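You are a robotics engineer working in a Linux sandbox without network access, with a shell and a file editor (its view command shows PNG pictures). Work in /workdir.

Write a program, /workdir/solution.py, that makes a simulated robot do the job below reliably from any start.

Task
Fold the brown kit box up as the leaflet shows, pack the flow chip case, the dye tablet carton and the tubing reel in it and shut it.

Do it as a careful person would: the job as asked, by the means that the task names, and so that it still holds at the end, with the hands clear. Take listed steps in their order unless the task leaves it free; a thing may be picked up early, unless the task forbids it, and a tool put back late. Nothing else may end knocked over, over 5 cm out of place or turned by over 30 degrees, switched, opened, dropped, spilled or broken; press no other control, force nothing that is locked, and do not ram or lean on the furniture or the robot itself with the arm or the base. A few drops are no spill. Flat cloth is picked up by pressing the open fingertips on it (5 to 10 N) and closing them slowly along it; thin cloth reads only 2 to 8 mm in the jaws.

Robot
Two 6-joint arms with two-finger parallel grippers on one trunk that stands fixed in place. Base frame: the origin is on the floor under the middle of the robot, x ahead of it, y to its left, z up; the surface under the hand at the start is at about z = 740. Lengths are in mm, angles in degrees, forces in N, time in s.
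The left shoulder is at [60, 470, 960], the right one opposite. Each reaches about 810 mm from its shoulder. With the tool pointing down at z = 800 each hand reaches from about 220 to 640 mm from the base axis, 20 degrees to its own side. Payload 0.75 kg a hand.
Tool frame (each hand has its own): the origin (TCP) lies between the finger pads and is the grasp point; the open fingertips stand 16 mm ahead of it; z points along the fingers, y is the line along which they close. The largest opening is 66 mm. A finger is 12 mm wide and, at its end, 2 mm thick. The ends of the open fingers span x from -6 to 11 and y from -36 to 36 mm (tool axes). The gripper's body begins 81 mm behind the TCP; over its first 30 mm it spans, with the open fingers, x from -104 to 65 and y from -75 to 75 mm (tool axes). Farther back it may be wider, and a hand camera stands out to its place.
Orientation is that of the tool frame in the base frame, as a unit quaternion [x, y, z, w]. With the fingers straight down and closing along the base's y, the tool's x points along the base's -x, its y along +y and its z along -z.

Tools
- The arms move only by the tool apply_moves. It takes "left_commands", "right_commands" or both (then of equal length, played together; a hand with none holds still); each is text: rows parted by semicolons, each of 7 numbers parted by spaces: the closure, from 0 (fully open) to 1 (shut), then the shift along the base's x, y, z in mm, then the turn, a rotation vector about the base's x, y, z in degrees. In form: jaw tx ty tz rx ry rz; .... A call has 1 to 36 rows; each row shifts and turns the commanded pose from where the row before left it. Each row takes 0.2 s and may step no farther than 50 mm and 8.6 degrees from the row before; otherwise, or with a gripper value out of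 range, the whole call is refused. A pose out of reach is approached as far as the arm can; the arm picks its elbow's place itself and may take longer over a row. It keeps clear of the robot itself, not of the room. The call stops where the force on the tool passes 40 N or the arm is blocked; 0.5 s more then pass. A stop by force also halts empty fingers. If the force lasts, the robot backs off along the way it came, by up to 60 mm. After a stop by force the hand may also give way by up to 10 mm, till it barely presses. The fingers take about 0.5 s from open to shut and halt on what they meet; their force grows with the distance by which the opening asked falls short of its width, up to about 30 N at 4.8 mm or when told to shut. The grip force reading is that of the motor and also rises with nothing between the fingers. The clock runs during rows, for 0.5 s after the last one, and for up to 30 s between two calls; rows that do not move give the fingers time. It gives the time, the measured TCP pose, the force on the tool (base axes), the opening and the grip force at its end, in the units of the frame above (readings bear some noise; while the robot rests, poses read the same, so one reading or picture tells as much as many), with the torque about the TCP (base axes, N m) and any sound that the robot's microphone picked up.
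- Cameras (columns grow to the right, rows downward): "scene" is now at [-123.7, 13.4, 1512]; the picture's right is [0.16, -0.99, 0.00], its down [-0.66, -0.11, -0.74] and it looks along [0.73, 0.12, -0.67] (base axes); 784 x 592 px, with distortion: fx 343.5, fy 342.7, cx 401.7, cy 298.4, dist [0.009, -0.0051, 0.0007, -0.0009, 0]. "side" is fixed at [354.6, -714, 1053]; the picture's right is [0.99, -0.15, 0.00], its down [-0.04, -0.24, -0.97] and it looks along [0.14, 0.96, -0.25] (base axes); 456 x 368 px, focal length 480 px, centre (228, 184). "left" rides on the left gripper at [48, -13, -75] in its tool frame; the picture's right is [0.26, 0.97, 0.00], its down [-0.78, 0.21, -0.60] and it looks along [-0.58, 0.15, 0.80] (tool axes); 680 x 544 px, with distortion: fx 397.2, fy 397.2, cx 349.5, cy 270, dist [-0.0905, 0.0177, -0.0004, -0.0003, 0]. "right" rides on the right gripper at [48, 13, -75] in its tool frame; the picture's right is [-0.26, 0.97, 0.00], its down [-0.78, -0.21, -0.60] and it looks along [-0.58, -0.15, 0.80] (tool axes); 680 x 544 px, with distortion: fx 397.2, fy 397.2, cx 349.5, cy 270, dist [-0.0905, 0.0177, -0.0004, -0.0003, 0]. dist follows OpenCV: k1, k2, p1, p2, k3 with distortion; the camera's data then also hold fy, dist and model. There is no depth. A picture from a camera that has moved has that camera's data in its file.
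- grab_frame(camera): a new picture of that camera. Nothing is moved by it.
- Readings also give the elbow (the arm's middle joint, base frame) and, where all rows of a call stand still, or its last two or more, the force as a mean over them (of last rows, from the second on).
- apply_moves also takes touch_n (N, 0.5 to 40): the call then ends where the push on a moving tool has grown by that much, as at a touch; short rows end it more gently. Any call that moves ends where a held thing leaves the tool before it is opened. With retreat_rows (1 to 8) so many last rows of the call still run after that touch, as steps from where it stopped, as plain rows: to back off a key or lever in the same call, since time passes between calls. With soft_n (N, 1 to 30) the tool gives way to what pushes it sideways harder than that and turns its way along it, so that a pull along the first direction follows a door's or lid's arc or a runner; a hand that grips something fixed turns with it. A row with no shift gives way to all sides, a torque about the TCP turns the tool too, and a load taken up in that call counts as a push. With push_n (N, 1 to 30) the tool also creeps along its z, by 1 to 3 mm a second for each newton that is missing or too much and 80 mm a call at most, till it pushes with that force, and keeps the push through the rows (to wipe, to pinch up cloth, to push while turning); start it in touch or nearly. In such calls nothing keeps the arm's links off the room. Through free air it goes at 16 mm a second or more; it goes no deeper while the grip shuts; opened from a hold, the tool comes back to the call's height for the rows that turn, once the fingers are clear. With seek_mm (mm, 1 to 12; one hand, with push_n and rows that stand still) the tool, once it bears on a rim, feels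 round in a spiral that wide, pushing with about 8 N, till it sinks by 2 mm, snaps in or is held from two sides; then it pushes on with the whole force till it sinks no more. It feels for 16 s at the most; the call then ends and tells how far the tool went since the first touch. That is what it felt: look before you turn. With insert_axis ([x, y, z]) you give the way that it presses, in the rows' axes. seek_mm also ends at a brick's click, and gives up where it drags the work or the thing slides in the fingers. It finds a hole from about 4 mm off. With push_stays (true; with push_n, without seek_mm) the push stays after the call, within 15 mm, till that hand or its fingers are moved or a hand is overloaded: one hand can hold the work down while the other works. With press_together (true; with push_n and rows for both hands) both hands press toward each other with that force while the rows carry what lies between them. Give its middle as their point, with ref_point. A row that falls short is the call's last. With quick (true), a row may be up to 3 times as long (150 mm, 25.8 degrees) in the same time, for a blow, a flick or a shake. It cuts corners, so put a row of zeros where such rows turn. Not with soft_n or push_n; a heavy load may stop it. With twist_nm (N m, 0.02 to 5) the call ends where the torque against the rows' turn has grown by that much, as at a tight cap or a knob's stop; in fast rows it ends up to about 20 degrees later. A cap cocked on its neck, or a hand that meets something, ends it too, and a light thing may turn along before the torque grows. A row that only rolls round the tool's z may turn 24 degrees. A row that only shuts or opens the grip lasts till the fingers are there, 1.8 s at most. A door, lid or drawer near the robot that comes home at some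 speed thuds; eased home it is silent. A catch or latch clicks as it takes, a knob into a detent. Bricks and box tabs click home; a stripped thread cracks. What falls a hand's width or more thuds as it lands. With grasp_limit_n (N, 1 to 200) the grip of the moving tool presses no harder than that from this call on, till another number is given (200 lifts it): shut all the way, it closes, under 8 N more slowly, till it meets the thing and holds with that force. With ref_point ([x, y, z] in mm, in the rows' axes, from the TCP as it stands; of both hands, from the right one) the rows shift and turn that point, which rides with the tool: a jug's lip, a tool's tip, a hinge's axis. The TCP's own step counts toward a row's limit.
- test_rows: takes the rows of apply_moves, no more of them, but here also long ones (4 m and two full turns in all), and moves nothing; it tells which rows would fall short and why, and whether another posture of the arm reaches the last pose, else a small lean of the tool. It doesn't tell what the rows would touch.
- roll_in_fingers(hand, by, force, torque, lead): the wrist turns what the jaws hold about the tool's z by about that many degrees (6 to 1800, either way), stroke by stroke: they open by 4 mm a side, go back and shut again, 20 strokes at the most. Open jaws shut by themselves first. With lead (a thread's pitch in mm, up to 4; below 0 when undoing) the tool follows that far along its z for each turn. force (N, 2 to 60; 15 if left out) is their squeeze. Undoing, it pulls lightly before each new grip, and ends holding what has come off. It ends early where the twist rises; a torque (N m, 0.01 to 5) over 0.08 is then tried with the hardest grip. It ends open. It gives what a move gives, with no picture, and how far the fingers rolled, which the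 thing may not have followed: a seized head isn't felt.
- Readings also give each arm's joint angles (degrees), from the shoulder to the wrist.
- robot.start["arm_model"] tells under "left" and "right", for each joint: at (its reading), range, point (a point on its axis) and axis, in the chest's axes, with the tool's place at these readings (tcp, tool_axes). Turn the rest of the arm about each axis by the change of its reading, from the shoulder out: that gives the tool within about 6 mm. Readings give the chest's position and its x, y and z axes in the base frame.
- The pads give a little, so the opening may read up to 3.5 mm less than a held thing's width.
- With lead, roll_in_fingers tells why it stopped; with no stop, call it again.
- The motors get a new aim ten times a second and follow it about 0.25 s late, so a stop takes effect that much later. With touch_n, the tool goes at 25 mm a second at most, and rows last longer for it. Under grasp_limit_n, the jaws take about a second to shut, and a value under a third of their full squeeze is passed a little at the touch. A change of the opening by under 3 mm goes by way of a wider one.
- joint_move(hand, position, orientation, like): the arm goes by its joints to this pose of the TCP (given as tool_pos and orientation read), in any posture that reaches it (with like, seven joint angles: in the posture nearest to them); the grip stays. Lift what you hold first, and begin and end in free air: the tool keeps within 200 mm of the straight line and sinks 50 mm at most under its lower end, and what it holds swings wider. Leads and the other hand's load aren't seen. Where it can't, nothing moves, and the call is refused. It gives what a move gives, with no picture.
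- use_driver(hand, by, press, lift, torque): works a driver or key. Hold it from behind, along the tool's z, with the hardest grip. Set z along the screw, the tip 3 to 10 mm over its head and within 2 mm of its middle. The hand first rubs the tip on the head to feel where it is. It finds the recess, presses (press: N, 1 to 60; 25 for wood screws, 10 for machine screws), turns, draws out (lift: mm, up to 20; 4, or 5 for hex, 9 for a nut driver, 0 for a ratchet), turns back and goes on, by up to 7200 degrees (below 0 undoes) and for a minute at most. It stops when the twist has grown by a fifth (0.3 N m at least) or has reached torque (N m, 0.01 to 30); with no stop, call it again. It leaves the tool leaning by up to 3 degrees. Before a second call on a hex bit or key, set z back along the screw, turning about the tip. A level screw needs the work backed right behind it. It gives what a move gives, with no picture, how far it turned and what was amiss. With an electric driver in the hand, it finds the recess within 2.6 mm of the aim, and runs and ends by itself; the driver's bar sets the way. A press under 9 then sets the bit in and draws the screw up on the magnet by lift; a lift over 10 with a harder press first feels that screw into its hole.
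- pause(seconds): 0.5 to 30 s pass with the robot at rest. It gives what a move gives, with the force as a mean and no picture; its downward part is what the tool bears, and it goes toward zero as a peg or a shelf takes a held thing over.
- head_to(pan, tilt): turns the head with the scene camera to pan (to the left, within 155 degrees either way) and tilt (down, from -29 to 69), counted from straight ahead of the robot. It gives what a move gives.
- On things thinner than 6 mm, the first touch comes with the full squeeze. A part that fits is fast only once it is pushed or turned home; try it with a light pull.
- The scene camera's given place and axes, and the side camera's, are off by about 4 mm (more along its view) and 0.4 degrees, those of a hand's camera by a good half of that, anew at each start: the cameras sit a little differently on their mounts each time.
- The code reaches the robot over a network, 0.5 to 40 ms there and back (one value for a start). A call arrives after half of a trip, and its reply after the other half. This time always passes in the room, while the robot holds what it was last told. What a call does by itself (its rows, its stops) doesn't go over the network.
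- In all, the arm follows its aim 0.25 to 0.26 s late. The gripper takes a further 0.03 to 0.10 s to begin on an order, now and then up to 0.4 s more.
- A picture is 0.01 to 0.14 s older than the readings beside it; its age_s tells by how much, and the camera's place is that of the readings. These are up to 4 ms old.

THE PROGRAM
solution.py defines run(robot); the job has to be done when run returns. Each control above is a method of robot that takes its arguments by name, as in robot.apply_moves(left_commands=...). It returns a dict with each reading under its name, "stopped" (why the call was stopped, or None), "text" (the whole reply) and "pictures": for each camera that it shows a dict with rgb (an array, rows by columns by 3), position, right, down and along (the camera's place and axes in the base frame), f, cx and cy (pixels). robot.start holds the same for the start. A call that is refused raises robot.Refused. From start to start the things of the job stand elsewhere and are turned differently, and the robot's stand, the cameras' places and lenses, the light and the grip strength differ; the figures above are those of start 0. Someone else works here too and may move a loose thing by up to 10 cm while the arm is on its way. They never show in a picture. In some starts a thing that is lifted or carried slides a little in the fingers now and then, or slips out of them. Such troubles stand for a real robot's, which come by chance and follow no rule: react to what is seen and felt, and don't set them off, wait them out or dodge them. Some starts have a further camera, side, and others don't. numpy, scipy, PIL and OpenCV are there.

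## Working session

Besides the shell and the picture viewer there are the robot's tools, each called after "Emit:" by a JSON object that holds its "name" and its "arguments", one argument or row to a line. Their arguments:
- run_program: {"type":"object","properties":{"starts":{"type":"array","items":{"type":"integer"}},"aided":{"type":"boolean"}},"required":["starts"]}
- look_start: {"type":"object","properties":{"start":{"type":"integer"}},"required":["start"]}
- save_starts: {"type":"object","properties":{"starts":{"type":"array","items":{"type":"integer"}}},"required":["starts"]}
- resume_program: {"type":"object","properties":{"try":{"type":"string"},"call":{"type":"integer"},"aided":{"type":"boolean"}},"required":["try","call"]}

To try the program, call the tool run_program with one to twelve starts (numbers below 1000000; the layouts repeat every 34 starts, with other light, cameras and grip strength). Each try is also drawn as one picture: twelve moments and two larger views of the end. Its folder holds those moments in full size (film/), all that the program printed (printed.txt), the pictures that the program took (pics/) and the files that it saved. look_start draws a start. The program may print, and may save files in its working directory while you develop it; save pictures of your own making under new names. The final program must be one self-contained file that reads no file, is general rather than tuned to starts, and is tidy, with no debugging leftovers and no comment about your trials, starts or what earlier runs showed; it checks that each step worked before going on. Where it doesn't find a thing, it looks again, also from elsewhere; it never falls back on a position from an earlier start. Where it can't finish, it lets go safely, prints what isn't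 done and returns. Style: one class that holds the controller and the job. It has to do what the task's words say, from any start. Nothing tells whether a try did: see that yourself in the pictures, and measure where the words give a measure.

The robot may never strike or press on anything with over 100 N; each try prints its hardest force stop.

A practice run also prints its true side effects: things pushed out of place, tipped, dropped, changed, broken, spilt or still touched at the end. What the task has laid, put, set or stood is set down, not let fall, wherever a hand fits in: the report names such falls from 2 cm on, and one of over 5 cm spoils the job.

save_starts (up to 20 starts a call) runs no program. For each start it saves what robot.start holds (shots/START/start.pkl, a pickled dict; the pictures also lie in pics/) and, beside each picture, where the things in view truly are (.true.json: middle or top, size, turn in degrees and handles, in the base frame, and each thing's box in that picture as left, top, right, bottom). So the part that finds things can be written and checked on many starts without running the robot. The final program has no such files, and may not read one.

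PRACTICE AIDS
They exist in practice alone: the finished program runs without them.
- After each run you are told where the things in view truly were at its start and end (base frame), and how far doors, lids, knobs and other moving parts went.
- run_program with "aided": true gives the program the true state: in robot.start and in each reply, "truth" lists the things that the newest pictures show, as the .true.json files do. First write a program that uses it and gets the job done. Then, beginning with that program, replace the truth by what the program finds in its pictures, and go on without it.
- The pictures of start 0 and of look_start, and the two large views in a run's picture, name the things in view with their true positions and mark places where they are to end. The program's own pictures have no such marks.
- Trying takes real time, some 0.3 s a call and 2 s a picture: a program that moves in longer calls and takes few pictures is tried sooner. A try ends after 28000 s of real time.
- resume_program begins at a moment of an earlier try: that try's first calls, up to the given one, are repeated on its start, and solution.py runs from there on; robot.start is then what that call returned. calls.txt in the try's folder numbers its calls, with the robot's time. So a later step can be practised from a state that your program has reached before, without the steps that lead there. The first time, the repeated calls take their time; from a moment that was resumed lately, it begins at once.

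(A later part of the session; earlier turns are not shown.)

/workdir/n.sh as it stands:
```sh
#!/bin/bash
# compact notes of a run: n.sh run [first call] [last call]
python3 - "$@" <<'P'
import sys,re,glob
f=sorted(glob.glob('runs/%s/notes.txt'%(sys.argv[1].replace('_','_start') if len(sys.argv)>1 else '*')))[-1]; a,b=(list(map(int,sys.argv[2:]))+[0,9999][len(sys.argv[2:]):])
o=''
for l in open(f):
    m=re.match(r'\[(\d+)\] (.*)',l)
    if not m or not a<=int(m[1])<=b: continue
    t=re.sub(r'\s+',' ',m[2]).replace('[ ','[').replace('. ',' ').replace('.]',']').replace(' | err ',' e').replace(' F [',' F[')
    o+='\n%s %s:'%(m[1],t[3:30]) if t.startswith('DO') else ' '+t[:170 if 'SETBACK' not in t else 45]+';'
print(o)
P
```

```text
truly, parts that move: brown kit box inner wall turns from 90 (shut) to 0 (open) degrees: -0 at the start, -0 to 0.2 on the way, 0.2 at the end; brown kit box wall top turns from 90 (shut) to 0 (open) degrees: -0 at the start, -0.1 to 0.1 on the way, 0.1 at the end; brown kit box front wall turns from 90 (shut) to 0 (open) degrees: -0 at the start, -0.2 to 0.3 on the way, 0.3 at the end; brown kit box left front ear turns from 90 (shut) to 0 (open) degrees: -0 at the start, -9.3 to -0 on the way, -1.2 at the end; brown kit box right back ear turns from 90 (shut) to 0 (open) degrees: 0 at the start, 0 to 0.2 on the way, 0.2 at the end; brown kit box right front ear turns from 90 (shut) to 0 (open) degrees: -0 at the start, -0 to 0.3 on the way, 0.3 at the end; brown kit box back wall turns from 90 (shut) to 0 (open) degrees: -0 at the start, -2.8 to 0.1 on the way, -1.9 at the end; brown kit box right side turns from 90 (shut) to 0 (open) degrees: -0 at the start, -0 to 0.1 on the way, 0.1 at the end
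Setback: the blank does not tip far enough
Setback: the blank does not tip far enough
Setback: the blank does not tip far enough
Setback: the blank does not tip far enough
Setback: the blank does not tip far enough
EXCEPTION

start 27: the program ran to its end; ended at 1183 s after 608 calls; force stops 0; side effects: none; picture: runs/061_start27/film.png
truly, at the start (base frame, mm): brown kit box middle [470.0, 31.0, 741.0], turned -168.0 degrees; flow chip case middle [606.0, 257.0, 749.0], turned -141.0 degrees; brown kit box inside top [470.0, 29.0, 743.0], turned -168.0 degrees; dye tablet carton middle [373.0, 306.0, 749.0], turned 154.0 degrees; tubing reel middle [586.0, -333.0, 749.0], turned 162.0 degrees; brown kit box right back ear middle [386.0, -91.0, 741.0], turned to 0.0 degrees (shut 90.0, open 0.0); brown kit box right lid wing middle [416.0, -187.0, 741.0], turned to 0.0 degrees (shut 90.0, open 0.0); brown kit box right side middle [365.0, 9.0, 741.0], turned to -0.0 degrees (shut 90.0, open 0.0); brown kit box back wall middle [490.0, -69.0, 741.0], turned to -0.0 degrees (shut 90.0, open 0.0); brown kit box inner wall middle [437.0, 187.0, 741.0], turned to 0.0 degrees (shut 90.0, open 0.0); brown kit box lid middle [510.0, -164.0, 741.0], turned to 0.0 degrees (shut 90.0, open 0.0); brown kit box wall top middle [443.0, 159.0, 741.0], turned to -0.0 degrees (shut 90.0, open 0.0); brown kit box right front ear middle [344.0, 109.0, 741.0], turned to -0.0 degrees (shut 90.0, open 0.0); brown kit box front wall middle [449.0, 131.0, 741.0], turned to -0.0 degrees (shut 90.0, open 0.0); brown kit box lid flap middle [529.0, -255.0, 741.0], turned to 0.0 degrees (shut 90.0, open 0.0); brown kit box left front ear middle [553.0, 153.0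, 741.0], turned to -0.0 degrees (shut 90.0, open 0.0)
truly, at the end (base frame, mm): brown kit box middle [426.0, 52.0, 742.0], turned 178.0 degrees; flow chip case middle [548.0, 338.0, 749.0], turned -157.0 degrees; brown kit box inside top [426.0, 51.0, 743.0], turned 178.0 degrees; dye tablet carton middle [381.0, 338.0, 749.0], turned 160.0 degrees; tubing reel middle [545.0, -451.0, 749.0], turned 160.0 degrees; brown kit box lid flap middle [414.0, -234.0, 782.0], turned to 0.9 degrees (shut 90.0, open 0.0); brown kit box inner wall middle [431.0, 166.0, 806.0], turned to 13.8 degrees (shut 90.0, open 0.0); brown kit box wall top middle [431.0, 168.0, 778.0], turned to 43.7 degrees (shut 90.0, open 0.0); brown kit box right lid wing middle [321.0, -143.0, 760.0], turned to 0.3 degrees (shut 90.0, open 0.0); brown kit box right front ear middle [375.0, 129.0, 770.0], turned to 87.7 degrees (shut 90.0, open 0.0); brown kit box front wall middle [431.0, 149.0, 758.0], turned to 40.0 degrees (shut 90.0, open 0.0); brown kit box lid middle [418.0, -144.0, 759.0], turned to 14.6 degrees (shut 90.0, open 0.0); brown kit box left front ear middle [488.0, 124.0, 772.0], turned to 87.8 degrees (shut 90.0, open 0.0); brown kit box left lid wing middle [514.0, -152.0, 760.0], turned to 0.3 degrees (shut 90.0, open 0.0); brown kit box right side middle [342.0, 56.0, 767.0], turned to 83.8 degrees (shut 90.0, open 0.0); brown kit box right back ear middle [337.0, -45.0, 767.0], turned to -2.7 degrees (shut 90.0, open 0.0)
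truly, parts that move: brown kit box right back ear turns from 90 (shut) to 0 (open) degrees: 0 at the start, -15.7 to 0.2 on the way, -2.7 at the end; brown kit box right lid wing turns from 90 (shut) to 0 (open) degrees: 0 at the start, 0 to 0.5 on the way, 0.3 at the end; brown kit box right side turns from 90 (shut) to 0 (open) degrees: -0 at the start, -0 to 142 on the way, 83.8 at the end; brown kit box back wall turns from 90 (shut) to 0 (open) degrees: -0 at the start, -2.4 to 0.8 on the way, -0.5 at the end; brown kit box inner wall turns from 90 (shut) to 0 (open) degrees: 0 at the start, -0.3 to 62.7 on the way, 13.8 at the end; brown kit box lid turns from 90 (shut) to 0 (open) degrees: 0 at the start, 0 to 69.8 on the way, 14.6 at the end; brown kit box wall top turns from 90 (shut) to 0 (open) degrees: -0 at the start, -0.1 to 114.2 on the way, 43.7 at the end; brown kit box right front ear turns from 90 (shut) to 0 (open) degrees: -0 at the start, -15.8 to 149.8 on the way, 87.7 at the end
Setback: no reach to [[478.0, 94.0, 753.0]]
Setback: no reach to [[477.0, 90.0, 753.0]]
Setback: no reach to [[481.0, 78.0, 753.0]]
Setback: no reach to [[484.0, 66.0, 753.0]]
Setback: no reach to [[487.0, 91.0, 753.0]]
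EXCEPTION

start 30: the program ran to its end; ended at 1808 s after 806 calls; force stops 0; side effects: none; picture: runs/061_start30/film.png
truly, at the start (base frame, mm): brown kit box middle [300.0, 67.0, 741.0], turned 164.0 degrees; flow chip case middle [413.0, 410.0, 749.0], turned -61.0 degrees; brown kit box inside top [299.0, 65.0, 743.0], turned 164.0 degrees; dye tablet carton middle [584.0, 190.0, 749.0], turned 144.0 degrees; tubing reel middle [433.0, -365.0, 749.0], turned 158.0 degrees; brown kit box left back ear middle [375.0, -60.0, 741.0], turned to 0.0 degrees (shut 90.0, open 0.0); brown kit box back wall middle [272.0, -32.0, 741.0], turned to -0.0 degrees (shut 90.0, open 0.0); brown kit box left lid wing middle [337.0, -154.0, 741.0], turned to 0.0 degrees (shut 90.0, open 0.0); brown kit box lid middle [245.0, -125.0, 741.0], turned to -0.0 degrees (shut 90.0, open 0.0); brown kit box left side middle [403.0, 37.0, 741.0], turned to -0.0 degrees (shut 90.0, open 0.0); brown kit box lid flap middle [220.0, -214.0, 741.0], turned to 0.0 degrees (shut 90.0, open 0.0); leaflet middle [619.0, -81.0, 873.0], turned -95.0 degrees; brown kit box front wall middle [328.0, 165.0, 741.0], turned to -0.0 degrees (shut 90.0, open 0.0); brown kit box wall top middle [336.0, 193.0, 741.0], turned to -0.0 degrees (shut 90.0, open 0.0); brown kit box inner wall middle [344.0, 220.0, 741.0], turned to -0.0 degrees (shut 90.0, open 0.0); brown kit box right front ear middle [225.0, 195.0, 741.0], turned to -0.0 degrees (shut 90.0, open 0.0)
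truly, at the end (base frame, mm): brown kit box middle [417.0, 66.0, 741.0], turned 156.0 degrees; flow chip case middle [391.0, 84.0, 752.0], turned 66.0 degrees; brown kit box inside top [416.0, 65.0, 743.0], turned 156.0 degrees; dye tablet carton middle [456.0, 75.0, 752.0], turned 155.0 degrees; tubing reel middle [428.0, 21.0, 752.0], turned -57.0 degrees; brown kit box right front ear middle [399.0, 154.0, 767.0], turned to 89.6 degrees (shut 90.0, open 0.0); brown kit box wall top middle [447.0, 133.0, 793.0], turned to 82.4 degrees (shut 90.0, open 0.0); brown kit box front wall middle [448.0, 137.0, 767.0], turned to 89.5 degrees (shut 90.0, open 0.0); brown kit box inner wall middle [445.0, 130.0, 768.0], turned to 96.7 degrees (shut 90.0, open 0.0); brown kit box lid flap middle [443.0, 126.0, 765.0], turned to 85.2 degrees (shut 90.0, open 0.0); brown kit box right side middle [342.0, 99.0, 767.0], turned to 89.9 degrees (shut 90.0, open 0.0); brown kit box right lid wing middle [345.0, 93.0, 770.0], turned to 92.1 degrees (shut 90.0, open 0.0); brown kit box lid middle [414.0, 60.0, 789.0], turned to 94.6 degrees (shut 90.0, open 0.0); brown kit box left front ear middle [494.0, 112.0, 767.0], turned to 89.6 degrees (shut 90.0, open 0.0); brown kit box left back ear middle [436.0, -22.0, 767.0], turned to 90.6 degrees (shut 90.0, open 0.0); brown kit box back wall middle [386.0, -5.0, 767.0], turned to 88.0 degrees (shut 90.0, open 0.0)
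truly, parts that move: brown kit box left back ear turns from 90 (shut) to 0 (open) degrees: 0 at the start, -12.3 to 155.4 on the way, 90.6 at the end; brown kit box back wall turns from 90 (shut) to 0 (open) degrees: -0 at the start, -2.9 to 90.5 on the way, 88 at the end; brown kit box left lid wing turns from 90 (shut) to 0 (open) degrees: 0 at the start, 0 to 157.2 on the way, 93.2 at the end; brown kit box lid turns from 90 (shut) to 0 (open) degrees: -0 at the start, -0 to 94.6 on the way, 94.6 at the end; brown kit box left side turns from 90 (shut) to 0 (open) degrees: -0 at the start, -0 to 140.5 on the way, 89.7 at the end; brown kit box lid flap turns from 90 (shut) to 0 (open) degrees: 0 at the start, -1.3 to 114.3 on the way, 85.2 at the end; brown kit box front wall turns from 90 (shut) to 0 (open) degrees: -0 at the start, -0.1 to 91.7 on the way, 89.5 at the end; brown kit box wall top turns from 90 (shut) to 0 (open) degrees: -0 at the start, -0.1 to 97 on the way, 82.4 at the end

start 32: the program ran to its end; ended at 279 s after 138 calls; force stops 0; side effects: none; picture: runs/061_start32/film.png
truly, at the start (base frame, mm): brown kit box middle [275.0, 108.0, 741.0], turned -173.0 degrees; flow chip case middle [422.0, 334.0, 749.0], turned 176.0 degrees; brown kit box inside top [275.0, 107.0, 743.0], turned -173.0 degrees; dye tablet carton middle [409.0, 446.0, 749.0], turned -106.0 degrees; tubing reel middle [353.0, -269.0, 749.0], turned 5.0 degrees; brown kit box back wall middle [287.0, 7.0, 741.0], turned to -0.0 degrees (shut 90.0, open 0.0); brown kit box right back ear middle [180.0, -5.0, 741.0], turned to 0.0 degrees (shut 90.0, open 0.0); brown kit box left back ear middle [393.0, 20.0, 741.0], turned to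 0.0 degrees (shut 90.0, open 0.0); brown kit box lid middle [298.0, -90.0, 741.0], turned to 0.0 degrees (shut 90.0, open 0.0); brown kit box right side middle [168.0, 96.0, 741.0], turned to -0.0 degrees (shut 90.0, open 0.0); brown kit box left side middle [381.0, 121.0, 741.0], turned to -0.0 degrees (shut 90.0, open 0.0); brown kit box right lid wing middle [203.0, -104.0, 741.0], turned to 0.0 degrees (shut 90.0, open 0.0); brown kit box left lid wing middle [394.0, -81.0, 741.0], turned to 0.0 degrees (shut 90.0, open 0.0); brown kit box front wall middle [263.0, 210.0, 741.0], turned to -0.0 degrees (shut 90.0, open 0.0); brown kit box right front ear middle [156.0, 198.0, 741.0], turned to -0.0 degrees (shut 90.0, open 0.0); brown kit box wall top middle [259.0, 239.0, 741.0], turned to -0.0 degrees (shut 90.0, open 0.0)
truly, at the end (base frame, mm): brown kit box middle [305.0, 68.0, 741.0], turned -179.0 degrees; flow chip case middle [422.0, 334.0, 749.0], turned 176.0 degrees; brown kit box inside top [305.0, 66.0, 743.0], turned -179.0 degrees; dye tablet carton middle [409.0, 446.0, 749.0], turned -106.0 degrees; tubing reel middle [496.0, -334.0, 749.0], turned 5.0 degrees; brown kit box lid flap middle [308.0, -197.0, 831.0], turned to 1.4 degrees (shut 90.0, open 0.0); brown kit box inner wall middle [303.0, 227.0, 741.0], turned to 0.0 degrees (shut 90.0, open 0.0); brown kit box wall top middle [303.0, 199.0, 742.0], turned to -0.0 degrees (shut 90.0, open 0.0); brown kit box front wall middle [304.0, 170.0, 742.0], turned to 0.0 degrees (shut 90.0, open 0.0); brown kit box lid middle [307.0, -120.0, 781.0], turned to 33.0 degrees (shut 90.0, open 0.0); brown kit box left front ear middle [411.0, 171.0, 742.0], turned to -0.0 degrees (shut 90.0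, open 0.0); brown kit box left lid wing middle [404.0, -122.0, 782.0], turned to 0.1 degrees (shut 90.0, open 0.0); brown kit box right lid wing middle [211.0, -124.0, 782.0], turned to 0.1 degrees (shut 90.0, open 0.0); brown kit box right front ear middle [197.0, 169.0, 742.0], turned to -0.0 degrees (shut 90.0, open 0.0); brown kit box left side middle [412.0, 69.0, 742.0], turned to 0.1 degrees (shut 90.0, open 0.0); brown kit box right side middle [198.0, 66.0, 742.0], turned to 0.1 degrees (shut 90.0, open 0.0)
truly, parts that move: brown kit box back wall turns from 90 (shut) to 0 (open) degrees: -0 at the start, -0 to 0.1 on the way, -0 at the end; brown kit box right back ear turns from 90 (shut) to 0 (open) degrees: 0 at the start, 0 to 0.1 on the way, 0.1 at the end; brown kit box left back ear turns from 90 (shut) to 0 (open) degrees: 0 at the start, 0 to 0.2 on the way, 0.2 at the end; brown kit box lid turns from 90 (shut) to 0 (open) degrees: 0 at the start, 0 to 69.6 on the way, 33 at the end; brown kit box right side turns from 90 (shut) to 0 (open) degrees: -0 at the start, -0 to 0.1 on the way, 0.1 at the end; brown kit box left side turns from 90 (shut) to 0 (open) degrees: -0 at the start, -0 to 0.1 on the way, 0.1 at the end; brown kit box right lid wing turns from 90 (shut) to 0 (open) degrees: 0 at the start, 0 to 0.1 on the way, 0.1 at the end; brown kit box left lid wing turns from 90 (shut) to 0 (open) degrees: 0 at the start, 0 to 0.1 on the way, 0.1 at the end
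Setback: the hands have no room
Setback: the hands have no room
Setback: the hands have no room
Setback: the hands have no room
Setback: the hands have no room
EXCEPTION

start 35: the program ran to its end; ended at 1728 s after 820 calls; force stops 0; side effects: none; picture: runs/061_start35/film.png
truly, at the start (base frame, mm): brown kit box middle [366.0, 23.0, 741.0], turned 149.0 degrees; flow chip case middle [406.0, 277.0, 749.0], turned -19.0 degrees; brown kit box inside top [365.0, 22.0, 743.0], turned 149.0 degrees; dye tablet carton middle [480.0, 377.0, 749.0], turned -176.0 degrees; tubing reel middle [431.0, -431.0, 749.0], turned -108.0 degrees; brown kit box back wall middle [313.0, -64.0, 741.0], turned to -0.0 degrees (shut 90.0, open 0.0); brown kit box left back ear middle [405.0, -119.0, 741.0], turned to 0.0 degrees (shut 90.0, open 0.0); brown kit box lid middle [263.0, -147.0, 741.0], turned to 0.0 degrees (shut 90.0, open 0.0); brown kit box left lid wing middle [344.0, -200.0, 741.0], turned to 0.0 degrees (shut 90.0, open 0.0); brown kit box left side middle [458.0, -32.0, 741.0], turned to -0.0 degrees (shut 90.0, open 0.0); brown kit box right back ear middle [222.0, -9.0, 741.0], turned to 0.0 degrees (shut 90.0, open 0.0); brown kit box right side middle [274.0, 79.0, 741.0], turned to -0.0 degrees (shut 90.0, open 0.0); brown kit box lid flap middle [215.0, -226.0, 741.0], turned to 0.0 degrees (shut 90.0, open 0.0); brown kit box front wall middle [419.0, 111.0, 741.0], turned to -0.0 degrees (shut 90.0, open 0.0); brown kit box right front ear middle [328.0, 166.0, 741.0], turned to -0.0 degrees (shut 90.0, open 0.0); brown kit box left front ear middle [511.0, 55.0, 741.0], turned to -0.0 degrees (shut 90.0, open 0.0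)
truly, at the end (base frame, mm): brown kit box middle [412.0, 37.0, 741.0], turned 169.0 degrees; flow chip case middle [382.0, 51.0, 752.0], turned 79.0 degrees; brown kit box inside top [411.0, 35.0, 743.0], turned 169.0 degrees; dye tablet carton middle [451.0, 60.0, 752.0], turned -11.0 degrees; tubing reel middle [434.0, -4.0, 752.0], turned -118.0 degrees; brown kit box wall top middle [426.0, 109.0, 793.0], turned to 82.4 degrees (shut 90.0, open 0.0); brown kit box right front ear middle [375.0, 119.0, 767.0], turned to 89.6 degrees (shut 90.0, open 0.0); brown kit box front wall middle [427.0, 112.0, 767.0], turned to 89.5 degrees (shut 90.0, open 0.0); brown kit box inner wall middle [426.0, 105.0, 768.0], turned to 96.7 degrees (shut 90.0, open 0.0); brown kit box lid flap middle [425.0, 101.0, 766.0], turned to 85.1 degrees (shut 90.0, open 0.0); brown kit box left front ear middle [478.0, 99.0, 767.0], turned to 89.6 degrees (shut 90.0, open 0.0); brown kit box right side middle [332.0, 53.0, 767.0], turned to 89.7 degrees (shut 90.0, open 0.0); brown kit box right lid wing middle [337.0, 48.0, 770.0], turned to 93.6 degrees (shut 90.0, open 0.0); brown kit box lid middle [410.0, 30.0, 790.0], turned to 94.7 degrees (shut 90.0, open 0.0); brown kit box back wall middle [396.0, -39.0, 767.0], turned to 87.7 degrees (shut 90.0, open 0.0); brown kit box left back ear middle [449.0, -46.0, 767.0], turned to 89.5 degrees (shut 90.0, open 0.0)
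truly, parts that move: brown kit box back wall turns from 90 (shut) to 0 (open) degrees: -0 at the start, -2.8 to 90.5 on the way, 87.7 at the end; brown kit box left back ear turns from 90 (shut) to 0 (open) degrees: 0 at the start, -9.5 to 156.2 on the way, 89.5 at the end; brown kit box lid turns from 90 (shut) to 0 (open) degrees: 0 at the start, 0 to 94.7 on the way, 94.7 at the end; brown kit box left lid wing turns from 90 (shut) to 0 (open) degrees: 0 at the start, -0.1 to 157.6 on the way, 93.5 at the end; brown kit box left side turns from 90 (shut) to 0 (open) degrees: -0 at the start, -0 to 139.2 on the way, 89.7 at the end; brown kit box right back ear turns from 90 (shut) to 0 (open) degrees: 0 at the start, -15.1 to 156.7 on the way, 89.5 at the end; brown kit box right side turns from 90 (shut) to 0 (open) degrees: -0 at the start, -0 to 141.9 on the way, 89.7 at the end; brown kit box lid flap turns from 90 (shut) to 0 (open) degrees: 0 at the start, -1.1 to 117.4 on the way, 85.1 at the end

start 36: the program ran to its end; ended at 1720 s after 789 calls; force stops 0; side effects: none; picture: runs/061_start36/film.png
truly, at the start (base frame, mm): brown kit box middle [409.0, 7.0, 741.0], turned -174.0 degrees; flow chip case middle [539.0, 295.0, 749.0], turned 75.0 degrees; brown kit box inside top [409.0, 6.0, 743.0], turned -174.0 degrees; dye tablet carton middle [351.0, 259.0, 749.0], turned 76.0 degrees; tubing reel middle [324.0, -370.0, 749.0], turned -8.0 degrees; brown kit box inner wall middle [393.0, 166.0, 741.0], turned to -0.0 degrees (shut 90.0, open 0.0); brown kit box wall top middle [395.0, 138.0, 741.0], turned to -0.0 degrees (shut 90.0, open 0.0); brown kit box right back ear middle [312.0, -105.0, 741.0], turned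 to 0.0 degrees (shut 90.0, open 0.0); brown kit box front wall middle [398.0, 109.0, 741.0], turned to -0.0 degrees (shut 90.0, open 0.0); brown kit box back wall middle [419.0, -95.0, 741.0], turned to -0.0 degrees (shut 90.0, open 0.0); brown kit box right lid wing middle [333.0, -204.0, 741.0], turned to 0.0 degrees (shut 90.0, open 0.0); brown kit box right side middle [302.0, -4.0, 741.0], turned to -0.0 degrees (shut 90.0, open 0.0); brown kit box left front ear middle [505.0, 120.0, 741.0], turned to -0.0 degrees (shut 90.0, open 0.0); brown kit box lid middle [429.0, -191.0, 741.0], turned to 0.0 degrees (shut 90.0, open 0.0); brown kit box right front ear middle [292.0, 98.0, 741.0], turned to -0.0 degrees (shut 90.0, open 0.0); brown kit box left back ear middle [525.0, -83.0, 741.0], turned to 0.0 degrees (shut 90.0, open 0.0)
truly, at the end (base frame, mm): brown kit box middle [394.0, 50.0, 741.0], turned 167.0 degrees; flow chip case middle [364.0, 65.0, 752.0], turned -104.0 degrees; brown kit box inside top [393.0, 49.0, 743.0], turned 167.0 degrees; dye tablet carton middle [427.0, 64.0, 752.0], turned 166.0 degrees; tubing reel middle [410.0, 13.0, 752.0], turned 62.0 degrees; brown kit box wall top middle [411.0, 122.0, 793.0], turned to 82.0 degrees (shut 90.0, open 0.0); brown kit box right front ear middle [360.0, 134.0, 767.0], turned to 89.6 degrees (shut 90.0, open 0.0); brown kit box front wall middle [412.0, 125.0, 767.0], turned to 89.5 degrees (shut 90.0, open 0.0); brown kit box inner wall middle [410.0, 118.0, 768.0], turned to 97.1 degrees (shut 90.0, open 0.0); brown kit box lid flap middle [409.0, 114.0, 768.0], turned to 86.5 degrees (shut 90.0, open 0.0); brown kit box left front ear middle [462.0, 110.0, 767.0], turned to 89.6 degrees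 (shut 90.0, open 0.0); brown kit box right side middle [314.0, 69.0, 767.0], turned to 89.8 degrees (shut 90.0, open 0.0); brown kit box right lid wing middle [319.0, 64.0, 771.0], turned to 92.3 degrees (shut 90.0, open 0.0); brown kit box lid middle [392.0, 44.0, 791.0], turned to 93.4 degrees (shut 90.0, open 0.0); brown kit box back wall middle [376.0, -25.0, 767.0], turned to 87.9 degrees (shut 90.0, open 0.0); brown kit box left back ear middle [429.0, -32.0, 767.0], turned to 92.0 degrees (shut 90.0, open 0.0)
truly, parts that move: brown kit box inner wall turns from 90 (shut) to 0 (open) degrees: -0 at the start, -0 to 98.5 on the way, 97.1 at the end; brown kit box wall top turns from 90 (shut) to 0 (open) degrees: -0 at the start, -0 to 97 on the way, 82 at the end; brown kit box right back ear turns from 90 (shut) to 0 (open) degrees: 0 at the start, -14.7 to 159.4 on the way, 92 at the end; brown kit box front wall turns from 90 (shut) to 0 (open) degrees: -0 at the start, -0.1 to 91.6 on the way, 89.5 at the end; brown kit box back wall turns from 90 (shut) to 0 (open) degrees: -0 at the start, -2.9 to 90.6 on the way, 87.9 at the end; brown kit box right lid wing turns from 90 (shut) to 0 (open) degrees: 0 at the start, 0 to 155.6 on the way, 92.3 at the end; brown kit box right side turns from 90 (shut) to 0 (open) degrees: -0 at the start, -0 to 141.7 on the way, 89.8 at the end; brown kit box left front ear turns from 90 (shut) to 0 (open) degrees: -0 at the start, -8.1 to 154.6 on the way, 89.6 at the end

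start 37: the program ran to its end; ended at 1705 s after 807 calls; force stops 0; side effects: none; picture: runs/061_start37/film.png
truly, at the start (base frame, mm): brown kit box middle [450.0, 32.0, 741.0], turned 168.0 degrees; flow chip case middle [578.0, 276.0, 749.0], turned 16.0 degrees; brown kit box inside top [450.0, 30.0, 743.0], turned 168.0 degrees; dye tablet carton middle [460.0, 310.0, 749.0], turned -54.0 degrees; tubing reel middle [434.0, -351.0, 749.0], turned -164.0 degrees; brown kit box right lid wing middle [315.0, -147.0, 741.0], turned to 0.0 degrees (shut 90.0, open 0.0); brown kit box right back ear middle [325.0, -46.0, 741.0], turned to 0.0 degrees (shut 90.0, open 0.0); brown kit box lid middle [410.0, -163.0, 741.0], turned to -0.0 degrees (shut 90.0, open 0.0); brown kit box back wall middle [430.0, -68.0, 741.0], turned to -0.0 degrees (shut 90.0, open 0.0); brown kit box right side middle [345.0, 54.0, 741.0], turned to -0.0 degrees (shut 90.0, open 0.0); brown kit box lid flap middle [392.0, -254.0, 741.0], turned to 0.0 degrees (shut 90.0, open 0.0); brown kit box left lid wing middle [504.0, -186.0, 741.0], turned to 0.0 degrees (shut 90.0, open 0.0); brown kit box left back ear middle [535.0, -89.0, 741.0], turned to 0.0 degrees (shut 90.0, open 0.0); brown kit box right front ear middle [366.0, 154.0, 741.0], turned to -0.0 degrees (shut 90.0, open 0.0); brown kit box left side middle [555.0, 10.0, 741.0], turned to -0.0 degrees (shut 90.0, open 0.0); brown kit box inner wall middle [482.0, 188.0, 741.0], turned to -0.0 degrees (shut 90.0, open 0.0)
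truly, at the end (base frame, mm): brown kit box middle [415.0, 41.0, 741.0], turned 170.0 degrees; flow chip case middle [385.0, 51.0, 752.0], turned -101.0 degrees; brown kit box inside top [415.0, 40.0, 743.0], turned 170.0 degrees; dye tablet carton middle [448.0, 56.0, 752.0], turned -10.0 degrees; tubing reel middle [435.0, 0.0, 752.0], turned 7.0 degrees; brown kit box right front ear middle [377.0, 123.0, 767.0], turned to 89.6 degrees (shut 90.0, open 0.0); brown kit box wall top middle [429.0, 114.0, 793.0], turned to 81.4 degrees (shut 90.0, open 0.0); brown kit box front wall middle [429.0, 117.0, 767.0], turned to 89.5 degrees (shut 90.0, open 0.0); brown kit box inner wall middle [428.0, 110.0, 768.0], turned to 97.7 degrees (shut 90.0, open 0.0); brown kit box lid flap middle [427.0, 105.0, 765.0], turned to 85.0 degrees (shut 90.0, open 0.0); brown kit box left front ear middle [480.0, 104.0, 767.0], turned to 89.6 degrees (shut 90.0, open 0.0); brown kit box right side middle [335.0, 56.0, 767.0], turned to 89.8 degrees (shut 90.0, open 0.0); brown kit box right lid wing middle [340.0, 50.0, 770.0], turned to 93.0 degrees (shut 90.0, open 0.0); brown kit box lid middle [414.0, 35.0, 789.0], turned to 94.8 degrees (shut 90.0, open 0.0); brown kit box back wall middle [402.0, -35.0, 767.0], turned to 87.9 degrees (shut 90.0, open 0.0); brown kit box right back ear middle [350.0, -20.0, 767.0], turned to 91.5 degrees (shut 90.0, open 0.0)
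truly, parts that move: brown kit box right lid wing turns from 90 (shut) to 0 (open) degrees: 0 at the start, -0.3 to 156.9 on the way, 93 at the end; brown kit box right back ear turns from 90 (shut) to 0 (open) degrees: 0 at the start, -13.5 to 160.7 on the way, 91.5 at the end; brown kit box lid turns from 90 (shut) to 0 (open) degrees: -0 at the start, -0 to 94.8 on the way, 94.8 at the end; brown kit box back wall turns from 90 (shut) to 0 (open) degrees: -0 at the start, -2.5 to 90.6 on the way, 87.9 at the end; brown kit box right side turns from 90 (shut) to 0 (open) degrees: -0 at the start, -0 to 141.1 on the way, 89.8 at the end; brown kit box lid flap turns from 90 (shut) to 0 (open) degrees: 0 at the start, -0.2 to 116.1 on the way, 85 at the end; brown kit box left lid wing turns from 90 (shut) to 0 (open) degrees: 0 at the start, 0 to 158.2 on the way, 93.8 at the end; brown kit box left back ear turns from 90 (shut) to 0 (open) degrees: 0 at the start, -8.5 to 158.9 on the way, 91.5 at the end
Setback: the fingers have come down on the flow chip case

start 40: the program ran to its end; ended at 1807 s after 840 calls; force stops 0; side effects: none; picture: runs/061_start40/film.png
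truly, at the start (base frame, mm): brown kit box middle [382.0, 20.0, 741.0], turned -157.0 degrees; flow chip case middle [316.0, 262.0, 749.0], turned 122.0 degrees; brown kit box inside top [382.0, 18.0, 743.0], turned -157.0 degrees; dye tablet carton middle [374.0, 384.0, 749.0], turned -64.0 degrees; tubing reel middle [387.0, -392.0, 749.0], turned 65.0 degrees; brown kit box inner wall middle [319.0, 167.0, 741.0], turned to -0.0 degrees (shut 90.0, open 0.0); brown kit box wall top middle [330.0, 141.0, 741.0], turned to -0.0 degrees (shut 90.0, open 0.0); brown kit box front wall middle [342.0, 114.0, 741.0], turned to -0.0 degrees (shut 90.0, open 0.0); brown kit box left front ear middle [440.0, 156.0, 741.0], turned to -0.0 degrees (shut 90.0, open 0.0); brown kit box right front ear middle [243.0, 72.0, 741.0], turned to -0.0 degrees (shut 90.0, open 0.0); brown kit box right side middle [283.0, -22.0, 741.0], turned to -0.0 degrees (shut 90.0, open 0.0); brown kit box right back ear middle [323.0, -116.0, 741.0], turned to 0.0 degrees (shut 90.0, open 0.0); brown kit box left side middle [480.0, 62.0, 741.0], turned to -0.0 degrees (shut 90.0, open 0.0); brown kit box back wall middle [422.0, -74.0, 741.0], turned to -0.0 degrees (shut 90.0, open 0.0); brown kit box right lid wing middle [372.0, -204.0, 741.0], turned to 0.0 degrees (shut 90.0, open 0.0); brown kit box lid middle [460.0, -163.0, 741.0], turned to 0.0 degrees (shut 90.0, open 0.0)
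truly, at the end (base frame, mm): brown kit box middle [408.0, 19.0, 741.0], turned -175.0 degrees; flow chip case middle [378.0, 20.0, 752.0], turned 95.0 degrees; brown kit box inside top [408.0, 18.0, 743.0], turned -175.0 degrees; dye tablet carton middle [438.0, 51.0, 752.0], turned 7.0 degrees; tubing reel middle [441.0, -13.0, 752.0], turned 94.0 degrees; brown kit box wall top middle [402.0, 93.0, 793.0], turned to 81.0 degrees (shut 90.0, open 0.0); brown kit box right front ear middle [350.0, 88.0, 767.0], turned to 89.6 degrees (shut 90.0, open 0.0); brown kit box front wall middle [402.0, 96.0, 767.0], turned to 89.5 degrees (shut 90.0, open 0.0); brown kit box inner wall middle [402.0, 89.0, 768.0], turned to 98.1 degrees (shut 90.0, open 0.0); brown kit box lid flap middle [403.0, 85.0, 765.0], turned to 85.2 degrees (shut 90.0, open 0.0); brown kit box left front ear middle [454.0, 97.0, 767.0], turned to 89.6 degrees (shut 90.0, open 0.0); brown kit box right back ear middle [361.0, -57.0, 767.0], turned to 92.2 degrees (shut 90.0, open 0.0); brown kit box back wall middle [414.0, -58.0, 767.0], turned to 88.0 degrees (shut 90.0, open 0.0); brown kit box left back ear middle [467.0, -48.0, 767.0], turned to 92.5 degrees (shut 90.0, open 0.0); brown kit box lid middle [408.0, 13.0, 789.0], turned to 94.6 degrees (shut 90.0, open 0.0); brown kit box right side middle [327.0, 13.0, 767.0], turned to 89.8 degrees (shut 90.0, open 0.0)
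truly, parts that move: brown kit box inner wall turns from 90 (shut) to 0 (open) degrees: -0 at the start, -0 to 100.8 on the way, 98.1 at the end; brown kit box wall top turns from 90 (shut) to 0 (open) degrees: -0 at the start, -0.1 to 95.6 on the way, 81 at the end; brown kit box front wall turns from 90 (shut) to 0 (open) degrees: -0 at the start, -0.2 to 91.7 on the way, 89.5 at the end; brown kit box left front ear turns from 90 (shut) to 0 (open) degrees: -0 at the start, -11.4 to 154.8 on the way, 89.6 at the end; brown kit box right front ear turns from 90 (shut) to 0 (open) degrees: -0 at the start, -18.5 to 152.6 on the way, 89.6 at the end; brown kit box right side turns from 90 (shut) to 0 (open) degrees: -0 at the start, -0 to 142.9 on the way, 89.8 at the end; brown kit box right back ear turns from 90 (shut) to 0 (open) degrees: 0 at the start, -18.4 to 157.6 on the way, 92.2 at the end; brown kit box left side turns from 90 (shut) to 0 (open) degrees: -0 at the start, -0 to 140.1 on the way, 89.8 at the end
Setback: the dye tablet carton is not in the fingers

start 42: the program ran to its end; ended at 1359 s after 684 calls; force stops 4, the hardest at 48 N; side effects: none; picture: runs/061_start42/film.png
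truly, at the start (base frame, mm): brown kit box middle [395.0, -67.0, 741.0], turned -170.0 degrees; flow chip case middle [415.0, 224.0, 749.0], turned -87.0 degrees; brown kit box inside top [395.0, -69.0, 743.0], turned -170.0 degrees; dye tablet carton middle [320.0, 267.0, 749.0], turned -13.0 degrees; tubing reel middle [276.0, -424.0, 749.0], turned -158.0 degrees; brown kit box lid middle [431.0, -263.0, 741.0], turned to 0.0 degrees (shut 90.0, open 0.0); brown kit box back wall middle [413.0, -168.0, 741.0], turned to -0.0 degrees (shut 90.0, open 0.0); brown kit box right lid wing middle [336.0, -284.0, 741.0], turned to 0.0 degrees (shut 90.0, open 0.0); brown kit box right back ear middle [308.0, -187.0, 741.0], turned to 0.0 degrees (shut 90.0, open 0.0); brown kit box lid flap middle [447.0, -354.0, 741.0], turned to 0.0 degrees (shut 90.0, open 0.0); brown kit box right front ear middle [271.0, 14.0, 741.0], turned to -0.0 degrees (shut 90.0, open 0.0); brown kit box left lid wing middle [526.0, -249.0, 741.0], turned to 0.0 degrees (shut 90.0, open 0.0); brown kit box left back ear middle [519.0, -148.0, 741.0], turned to 0.0 degrees (shut 90.0, open 0.0); brown kit box inner wall middle [366.0, 90.0, 741.0], turned to -0.0 degrees (shut 90.0, open 0.0); brown kit box wall top middle [371.0, 62.0, 741.0], turned to -0.0 degrees (shut 90.0, open 0.0); brown kit box right side middle [290.0, -87.0, 741.0], turned to -0.0 degrees (shut 90.0, open 0.0)
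truly, at the end (base frame, mm): brown kit box middle [423.0, 13.0, 741.0], turned 163.0 degrees; flow chip case middle [451.0, 339.0, 749.0], turned -89.0 degrees; brown kit box inside top [422.0, 11.0, 743.0], turned 163.0 degrees; dye tablet carton middle [318.0, 340.0, 749.0], turned -5.0 degrees; tubing reel middle [276.0, -424.0, 749.0], turned -158.0 degrees; brown kit box lid flap middle [341.0, -253.0, 808.0], turned to 0.9 degrees (shut 90.0, open 0.0); brown kit box lid middle [366.0, -172.0, 770.0], turned to 23.7 degrees (shut 90.0, open 0.0); brown kit box left lid wing middle [457.0, -204.0, 771.0], turned to -2.2 degrees (shut 90.0, open 0.0); brown kit box right lid wing middle [273.0, -147.0, 772.0], turned to 0.3 degrees (shut 90.0, open 0.0); brown kit box wall top middle [457.0, 123.0, 779.0], turned to 33.8 degrees (shut 90.0, open 0.0); brown kit box inner wall middle [451.0, 104.0, 796.0], turned to 71.4 degrees (shut 90.0, open 0.0); brown kit box right front ear middle [392.0, 100.0, 770.0], turned to 88.1 degrees (shut 90.0, open 0.0); brown kit box left back ear middle [475.0, -110.0, 767.0], turned to -1.0 degrees (shut 90.0, open 0.0); brown kit box front wall middle [451.0, 104.0, 759.0], turned to 41.6 degrees (shut 90.0, open 0.0); brown kit box right back ear middle [312.0, -60.0, 767.0], turned to -0.8 degrees (shut 90.0, open 0.0); brown kit box back wall middle [393.0, -85.0, 741.0], turned to -0.0 degrees (shut 90.0, open 0.0)
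truly, parts that move: brown kit box lid turns from 90 (shut) to 0 (open) degrees: 0 at the start, 0 to 70.6 on the way, 23.7 at the end; brown kit box back wall turns from 90 (shut) to 0 (open) degrees: -0 at the start, -3.2 to 1.4 on the way, -0 at the end; brown kit box right lid wing turns from 90 (shut) to 0 (open) degrees: 0 at the start, 0 to 0.5 on the way, 0.3 at the end; brown kit box right back ear turns from 90 (shut) to 0 (open) degrees: 0 at the start, -14.7 to 0.9 on the way, -0.8 at the end; brown kit box lid flap turns from 90 (shut) to 0 (open) degrees: 0 at the start, -0.2 to 6 on the way, 0.9 at the end; brown kit box right front ear turns from 90 (shut) to 0 (open) degrees: -0 at the start, -14.7 to 152.1 on the way, 88.1 at the end; brown kit box left lid wing turns from 90 (shut) to 0 (open) degrees: 0 at the start, -17.5 to 0.2 on the way, -2.2 at the end; brown kit box left back ear turns from 90 (shut) to 0 (open) degrees: 0 at the start, -8.3 to 0.1 on the way, -1 at the end
Setback: the blank does not tip far enough
Setback: the blank does not tip far enough
Setback: the blank does not tip far enough
Setback: the blank does not tip far enough
Setback: a move ended early: stopped in row 3 (left hand): the force on the tool passed its limit at 43 N (the readings are from after the stop); the commanded pose is now the measured one
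Setback: a move ended early: stopped in row 5 (left hand): the force on the tool passed its limit at 48 N (the readings are from after the stop); the commanded pose is now the measured one
Setback: a move ended early: stopped in row 6 (left hand): the force on the tool passed its limit at 43 N (the readings are from after the stop); the commanded pose is now the measured one
Setback: a move ended early: stopped in row 5 (left hand): the force on the tool passed its limit at 43 N (the readings are from after the stop); the commanded pose is now the measured one
EXCEPTION

start 44: the program ran to its end; ended at 2435 s after 1136 calls; force stops 1, the hardest at 44 N; side effects: none; picture: runs/061_start44/film.png
truly, at the start (base frame, mm): brown kit box middle [365.0, 40.0, 741.0], turned 157.0 degrees; flow chip case middle [366.0, 267.0, 749.0], turned 17.0 degrees; brown kit box inside top [365.0, 38.0, 743.0], turned 157.0 degrees; dye tablet carton middle [476.0, 302.0, 749.0], turned -46.0 degrees; tubing reel middle [453.0, -258.0, 749.0], turned 31.0 degrees; brown kit box back wall middle [325.0, -54.0, 741.0], turned to -0.0 degrees (shut 90.0, open 0.0); brown kit box left back ear middle [424.0, -96.0, 741.0], turned to 0.0 degrees (shut 90.0, open 0.0); brown kit box inner wall middle [428.0, 187.0, 741.0], turned to -0.0 degrees (shut 90.0, open 0.0); brown kit box lid middle [287.0, -143.0, 741.0], turned to 0.0 degrees (shut 90.0, open 0.0); brown kit box wall top middle [417.0, 161.0, 741.0], turned to -0.0 degrees (shut 90.0, open 0.0); brown kit box right front ear middle [307.0, 176.0, 741.0], turned to -0.0 degrees (shut 90.0, open 0.0); brown kit box right back ear middle [227.0, -12.0, 741.0], turned to 0.0 degrees (shut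 90.0, open 0.0); brown kit box left side middle [464.0, -2.0, 741.0], turned to -0.0 degrees (shut 90.0, open 0.0); brown kit box front wall middle [406.0, 134.0, 741.0], turned to -0.0 degrees (shut 90.0, open 0.0); brown kit box left lid wing middle [375.0, -184.0, 741.0], turned to 0.0 degrees (shut 90.0, open 0.0); brown kit box right side middle [267.0, 82.0, 741.0], turned to -0.0 degrees (shut 90.0, open 0.0)
truly, at the end (base frame, mm): brown kit box middle [392.0, 389.0, 741.0], turned 180.0 degrees; flow chip case middle [319.0, 513.0, 749.0], turned -109.0 degrees; brown kit box inside top [392.0, 387.0, 743.0], turned 180.0 degrees; dye tablet carton middle [550.0, 13.0, 749.0], turned 117.0 degrees; tubing reel middle [466.0, 518.0, 749.0], turned -105.0 degrees; brown kit box right back ear middle [338.0, 317.0, 768.0], turned to 92.2 degrees (shut 90.0, open 0.0); brown kit box right side middle [310.0, 389.0, 767.0], turned to 88.9 degrees (shut 90.0, open 0.0); brown kit box wall top middle [392.0, 462.0, 793.0], turned to 85.0 degrees (shut 90.0, open 0.0); brown kit box right lid wing middle [315.0, 204.0, 799.0], turned to 93.2 degrees (shut 90.0, open 0.0); brown kit box left back ear middle [445.0, 315.0, 767.0], turned to 88.4 degrees (shut 90.0, open 0.0); brown kit box right front ear middle [339.0, 462.0, 768.0], turned to 89.6 degrees (shut 90.0, open 0.0); brown kit box inner wall middle [392.0, 458.0, 768.0], turned to 94.1 degrees (shut 90.0, open 0.0); brown kit box back wall middle [391.0, 287.0, 745.0], turned to 7.1 degrees (shut 90.0, open 0.0); brown kit box front wall middle [392.0, 466.0, 767.0], turned to 89.5 degrees (shut 90.0, open 0.0); brown kit box lid middle [391.0, 197.0, 780.0], turned to 19.5 degrees (shut 90.0, open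 0.0); brown kit box left side middle [473.0, 388.0, 767.0], turned to 89.0 degrees (shut 90.0, open 0.0)
truly, parts that move: brown kit box back wall turns from 90 (shut) to 0 (open) degrees: -0 at the start, -2.5 to 90.6 on the way, 7.1 at the end; brown kit box left back ear turns from 90 (shut) to 0 (open) degrees: 0 at the start, -8 to 159.9 on the way, 88.4 at the end; brown kit box inner wall turns from 90 (shut) to 0 (open) degrees: -0 at the start, -0 to 100.7 on the way, 94.1 at the end; brown kit box lid turns from 90 (shut) to 0 (open) degrees: 0 at the start, 0 to 70.5 on the way, 19.5 at the end; brown kit box wall top turns from 90 (shut) to 0 (open) degrees: -0 at the start, -0.1 to 96 on the way, 85 at the end; brown kit box right front ear turns from 90 (shut) to 0 (open) degrees: -0 at the start, -19.9 to 151.9 on the way, 89.6 at the end; brown kit box right back ear turns from 90 (shut) to 0 (open) degrees: 0 at the start, -19.8 to 158.2 on the way, 92.2 at the end; brown kit box left side turns from 90 (shut) to 0 (open) degrees: -0 at the start, -0 to 138.5 on the way, 89 at the end
Setback: the box has been moved
Setback: a move ended early: stopped in row 5 (left hand): the force on the tool passed its limit at 44 N (the readings are from after the stop); the commanded pose is now the measured one
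Setback: no free way for the left hand
Setback: the hands cannot slide it
Setback: the hands cannot slide it
Setback: the box has been moved
Setback: the hands cannot slide it
Setback: the hands cannot slide it
Setback: the hands cannot slide it
Setback: the hands cannot slide it
Setback: the hands cannot slide it
Setback: the hands cannot slide it
Setback: the hands cannot slide it
Setback: the hands cannot slide it
Setback: the hands have no room
Setback: the hands cannot slide it
Setback: the hands cannot slide it
Setback: the hands cannot slide it
Setback: the hands cannot slide it
Setback: the hands cannot slide it
Setback: the hands cannot slide it
Setback: the hands cannot slide it
Setback: the hands cannot slide it
Setback: the hands cannot slide it
Setback: the hands have no room
Setback: the hands have no room
Setback: the hands have no room
Setback: the hands have no room
Setback: the hands have no room
Setback: the hands have no room
Setback: the hands have no room
Setback: the hands have no room
Setback: the hands have no room
Setback: the hands have no room
Setback: the hands have no room
Setback: the hands have no room
Setback: the hands have no room
Setback: the hands have no room
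Setback: the hands have no room
Setback: the hands have no room
Setback: the hands have no room
Setback: the hands have no room
Setback: the hands have no room
Setback: the hands have no room
Setback: the hands have no room
Setback: the hands have no room
Setback: the hands have no room
EXCEPTION
```

```bash
cd /workdir; grep -h "low" runs/061_start*/notes.txt | awk '{printf "%s ", $3}'; echo; ./n.sh 061_7 150 250 | cut -c1-330; ./n.sh 061_22 150 300 | cut -c1-330;  ./n.sh 061_42 150 700 | cut -c1-520
```

```text
move_thing 9.11 22.62 move_thing move_thing 25.07 move_thing 30.27 4.01 30.58 13.68 move_thing move_thing 31.23 9.28 move_thing move_thing 28.19 1.64 move_thing move_thing the 29.94 8.95 move_thing move_thing 25.42 3.78 move_thing move_thing 31.45 16.33 move_thing 30.73 11.43 move_thing move_thing move_thing move_thing move_thing move_thing move_thing 25.96 
 => lid=33; plan right 0.06 [-1 -33 15 -34]; low 25.96; forked back=-3 box=[387 -54 771 -6 12] lid=15 side+=78 e[6 -4 2] F[5 3 0] o 5; => box=[387 -56 742 -6 0] lid=21 side+=38; ERR [-0 -0 0] side++9;
174 fold_side side+ 146: plan right 0.17 [-1 -12 12 -29 38]; peak back=0 bear+=-9 fear+=-9 side+=139 e[4 0 3] F[4 -2 8] o 38; => fear+=-1 side+=82;
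211 start_side side-: shift 1.03 [386 -56 342] 0.70; slide right 0.05 [1 0 -150 0 0 0]; => box=[390 -60 742 -15 0] lid=24; plan right 0.38 [-1 -52 15 7]; SETBACK the blank does not tip far enough; => box=[394 -52 742 -14 0] lid=19;
236 start_side side-: plan right 0.33 [-1 -52 15 7]; SETBACK the blank does not tip far enough; => box=[397 -46 742 -13 0];
250 start_side side-: plan right 0.38 [-1 -8 15 -1];
 => flap=25 lid=20; plan left 0.19 [-1 51 15 36]; low 9.11; forked back=-3 box=[416 58 758 -173 6] lid=10 side-=81 e[-4 -3 1] F[-3 2 0] o 4; => back=-1 box=[416 60 742 -172 0] lid=15 side-=39;
178 fold_side side- 146: plan left 0.15 [1 12 4 36 42]; peak bear-=-7 fear-=-7 side-=138 e[-5 -1 4] F[-5 -1 5] o 44; => fear-=-1 side-=82;
214 start_side side+: plan left 0.06 [1 -7 15 2]; SETBACK the blank does not tip far enough; => ;
226 start_side side+:
226 cock_lid 70: plan right 0.09 [1 0 20 0 45]; pried bear-=-1 e[0 1 -1] F[0 0 0] o 65; peak bear-=-6 flap=39 lid=62 side-=77 e[0 1 1] F[2 2 0] o 46; => flap=28 lid=30; plan left 0.03 [1 -46 15 -12]; low 22.62; stop stopped in row 36 (left hand):; stop stopped in row 3 (left hand): ; stop stopped in row 1 (left hand): ; forked b
278 fold_side side+ 146: plan right 0.30 [-1 22 14 20 37];
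 forked box=[389 42 775 -177 15] lid=16 side-=84 e[-1 -2 -2] F[-5 2 0] o 4; => box=[389 47 742 -176 0] lid=21 side-=41;
162 fold_side side- 146: plan left 0.18 [-1 14 9 31 46]; peak bear-=-8 fear-=-8 side-=139 e[-6 -2 1] F[-7 1 5] o 48; => fear-=-1 side-=82;
197 start_side side+: plan left 0.83 [1 16 15 -2]; SETBACK the blank does not tip far enough; => box=[387 40 742 -175 0];
211 start_side side+: shift 1.05 [414 42 185] 0.70; slide left 0.02 [1 0 -150 0 0 0]; => box=[406 41 742 -175 0] lid=24; plan left 0.18 [1 -8 15 10]; SETBACK the blank does not tip far enough; => lid=17;
236 start_side side+: plan left 0.16 [1 -7 15 11]; SETBACK the blank does not tip far enough; => box=[407 38 742 -176 0];
250 start_side side+: plan left 0.15 [1 -2 15 6]; SETBACK the blank does not tip far enough; => lid=14;
262 start_side side+:
262 cock_lid 70: plan right 0.08 [1 0 20 0 45]; pried bear-=-1 e[-1 0 1] F[0 1 0] o 64; peak bear-=-7 lid=70 side-=77 wing-=-5 e[-1 0 0] F[3 2 -1] o 45; => lid=32; plan left 0.08 [1 -4 15 -7]; low 16.33; stop stopped in row 36 (left hand):; forked back=-2 bear-=-2 box=[409 29 775 -176 14] lid=17 side+=80 wing-=0 e[6 1 1] F[4 -5 2] o 4; => box=[409 34 742 -176 0] lid=19 side+=40;
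310 fold_side side+ 146: plan right 0.44 [-1 16 9 22 43]; ERR [-0 -3 1]; peak back=0 bear+=-15 fear+=-15 side+=142 e[2 -1 2] F[7 4 8] o 45; => bear+=-1 fear+=-1 side+=84;
347 fold_ear fear+ 150: plan left 0.77 [-1 43 21 -23 -20]; peak fear+=152 e[0 1 0] F[1 -1 1] o 0; => fear+=90;
382 fold_ear fear- 150: shift 0.91 [410 39 172] 0.70; slide left 0.01 [1 0 -150 0 0 0]; => box=[408 34 742 176 0] lid=24; plan left 0.33 [1 39 32 8 -29]; peak fear-=151 side-=85 e[-2 0 0] F[3 -3 0] o 0; => fear-=89;
430 raise_front: plan left 0.12 [-1 0 20 0 42]; slipped 3.00; pried side-=82 e[0 2 -1] F[-2 2 -2] o 42; up front=90 inner=6 top=7 e[0 0 1] F[2 -3 0] o 42; => front=44 inner=1 top=1;
467 roll_over: plan left 0.27 [-1 37 20 6]; b1 fear+=101 fear-=98 front=91 inner=42 top=49 e[1 0 0] F[1 -2 8] o 50; b2 fear+=90 fear-=89 front=83 inner=24 top=34 e[1 -1 -1] F[-3 2 -1] o 40; b3 fear+=92 fear-=93 front=88 inner=40 top=53 e[0 1 2] F[1 -1 4] o 50; b4 fear-=90 inner=72 side-=85 top=55 e[0 0 -2] F[4 -1 4] o 43; squeezed fear+=90 inner=110 side+=87 top=58 e[0 4 3] F[1 0 10] o 17; rocked front=90 inner=119 side-=88 top=61 e[0 7 5] F[3 -1 5] o 13; rocked e[0 7 5] F[3 -2 6] o 13; rocked e[-1 7 4] F[4 -2 6] o
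527 roll_over: plan left 0.19 [-1 36 20 6]; b1 fear+=93 fear-=109 front=76 inner=76 side-=87 e[0 -3 -3] F[-1 -1 -2] o 50; b2 fear+=90 fear-=88 front=52 inner=72 side-=82 e[2 1 0] F[-4 2 -1] o 40; b3 fear+=95 fear-=95 front=56 inner=77 side+=90 side-=90 top=45 e[-2 2 15] F[10 -8 21] o 49; b4 e[-5 4 23] F[13 -11 29] o 44; SETBACK a move ended early: stopped in row 3 ; => box=[409 32 741 174 0] fear+=90 fear-=89 front=48 inner=72 side+=84 side-=83 top=34;
565 roll_over: plan left 0.27 [-1 38 21 4]; b1 fear-=108 front=77 inner=76 side-=87 e[-1 -2 -3] F[-1 -2 -2] o 50; b2 fear-=89 front=52 inner=72 side-=82 e[3 0 -1] F[-3 2 -1] o 41; b3 fear+=94 fear-=99 front=57 inner=75 side+=90 side-=90 top=46 e[-3 5 16] F[11 -9 23] o 50; b4 box=[410 29 741 172 0] e[-5 5 23] F[12 -8 31] o 43; SETBACK a move ended early: stopped in row 5 ; => box=[411 24 741 171 0] fear+=90 fear-=89 front=44 inner=71 side+=84 side-=82 top=34;
604 roll_over: plan left 0.24 [-1 36 21 1]; b1 fear+=97 fear-=112 front=77 inner=78 side-=88 e[0 -1 -4] F[0 -1 -3] o 51; b2 fear+=90 fear-=88 front=52 inner=72 side-=82 e[3 2 0] F[-4 3 0] o 40; b3 fear+=94 fear-=91 front=46 inner=78 side+=89 side-=90 top=46 e[-6 -3 14] F[11 -9 20] o 50; b4 box=[414 21 741 169 0] inner=73 top=51 e[-11 -1 20] F[9 -11 27] o 44; SETBACK a move ended early: stopped in row 6 ; => box=[413 16 741 166 0] fear+=89 front=41 side+=84 side-=82 top=34;
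643 roll_over: plan left 0.38 [-1 34 20 0]; b1 fear+=93 fear-=110 front=78 inner=76 side-=88 e[-1 -2 -4] F[-5 1 -2] o 50; b2 fear+=89 fear-=89 front=52 inner=72 side-=82 e[2 1 0] F[-3 1 -1] o 40; b3 fear+=94 fear-=97 inner=76 side+=90 side-=90 top=45 e[-3 0 16] F[9 -6 19] o 50; b4 box=[416 14 741 164 0] e[-8 3 23] F[11 -8 29] o 43; SETBACK a move ended early: stopped in row 5 ; => box=[423 13 741 163 0] fear+=88 front=42 inner=71 side+=84 side-=82 top=34; EXC RuntimeError('the front panel does not stay folded') [('
```

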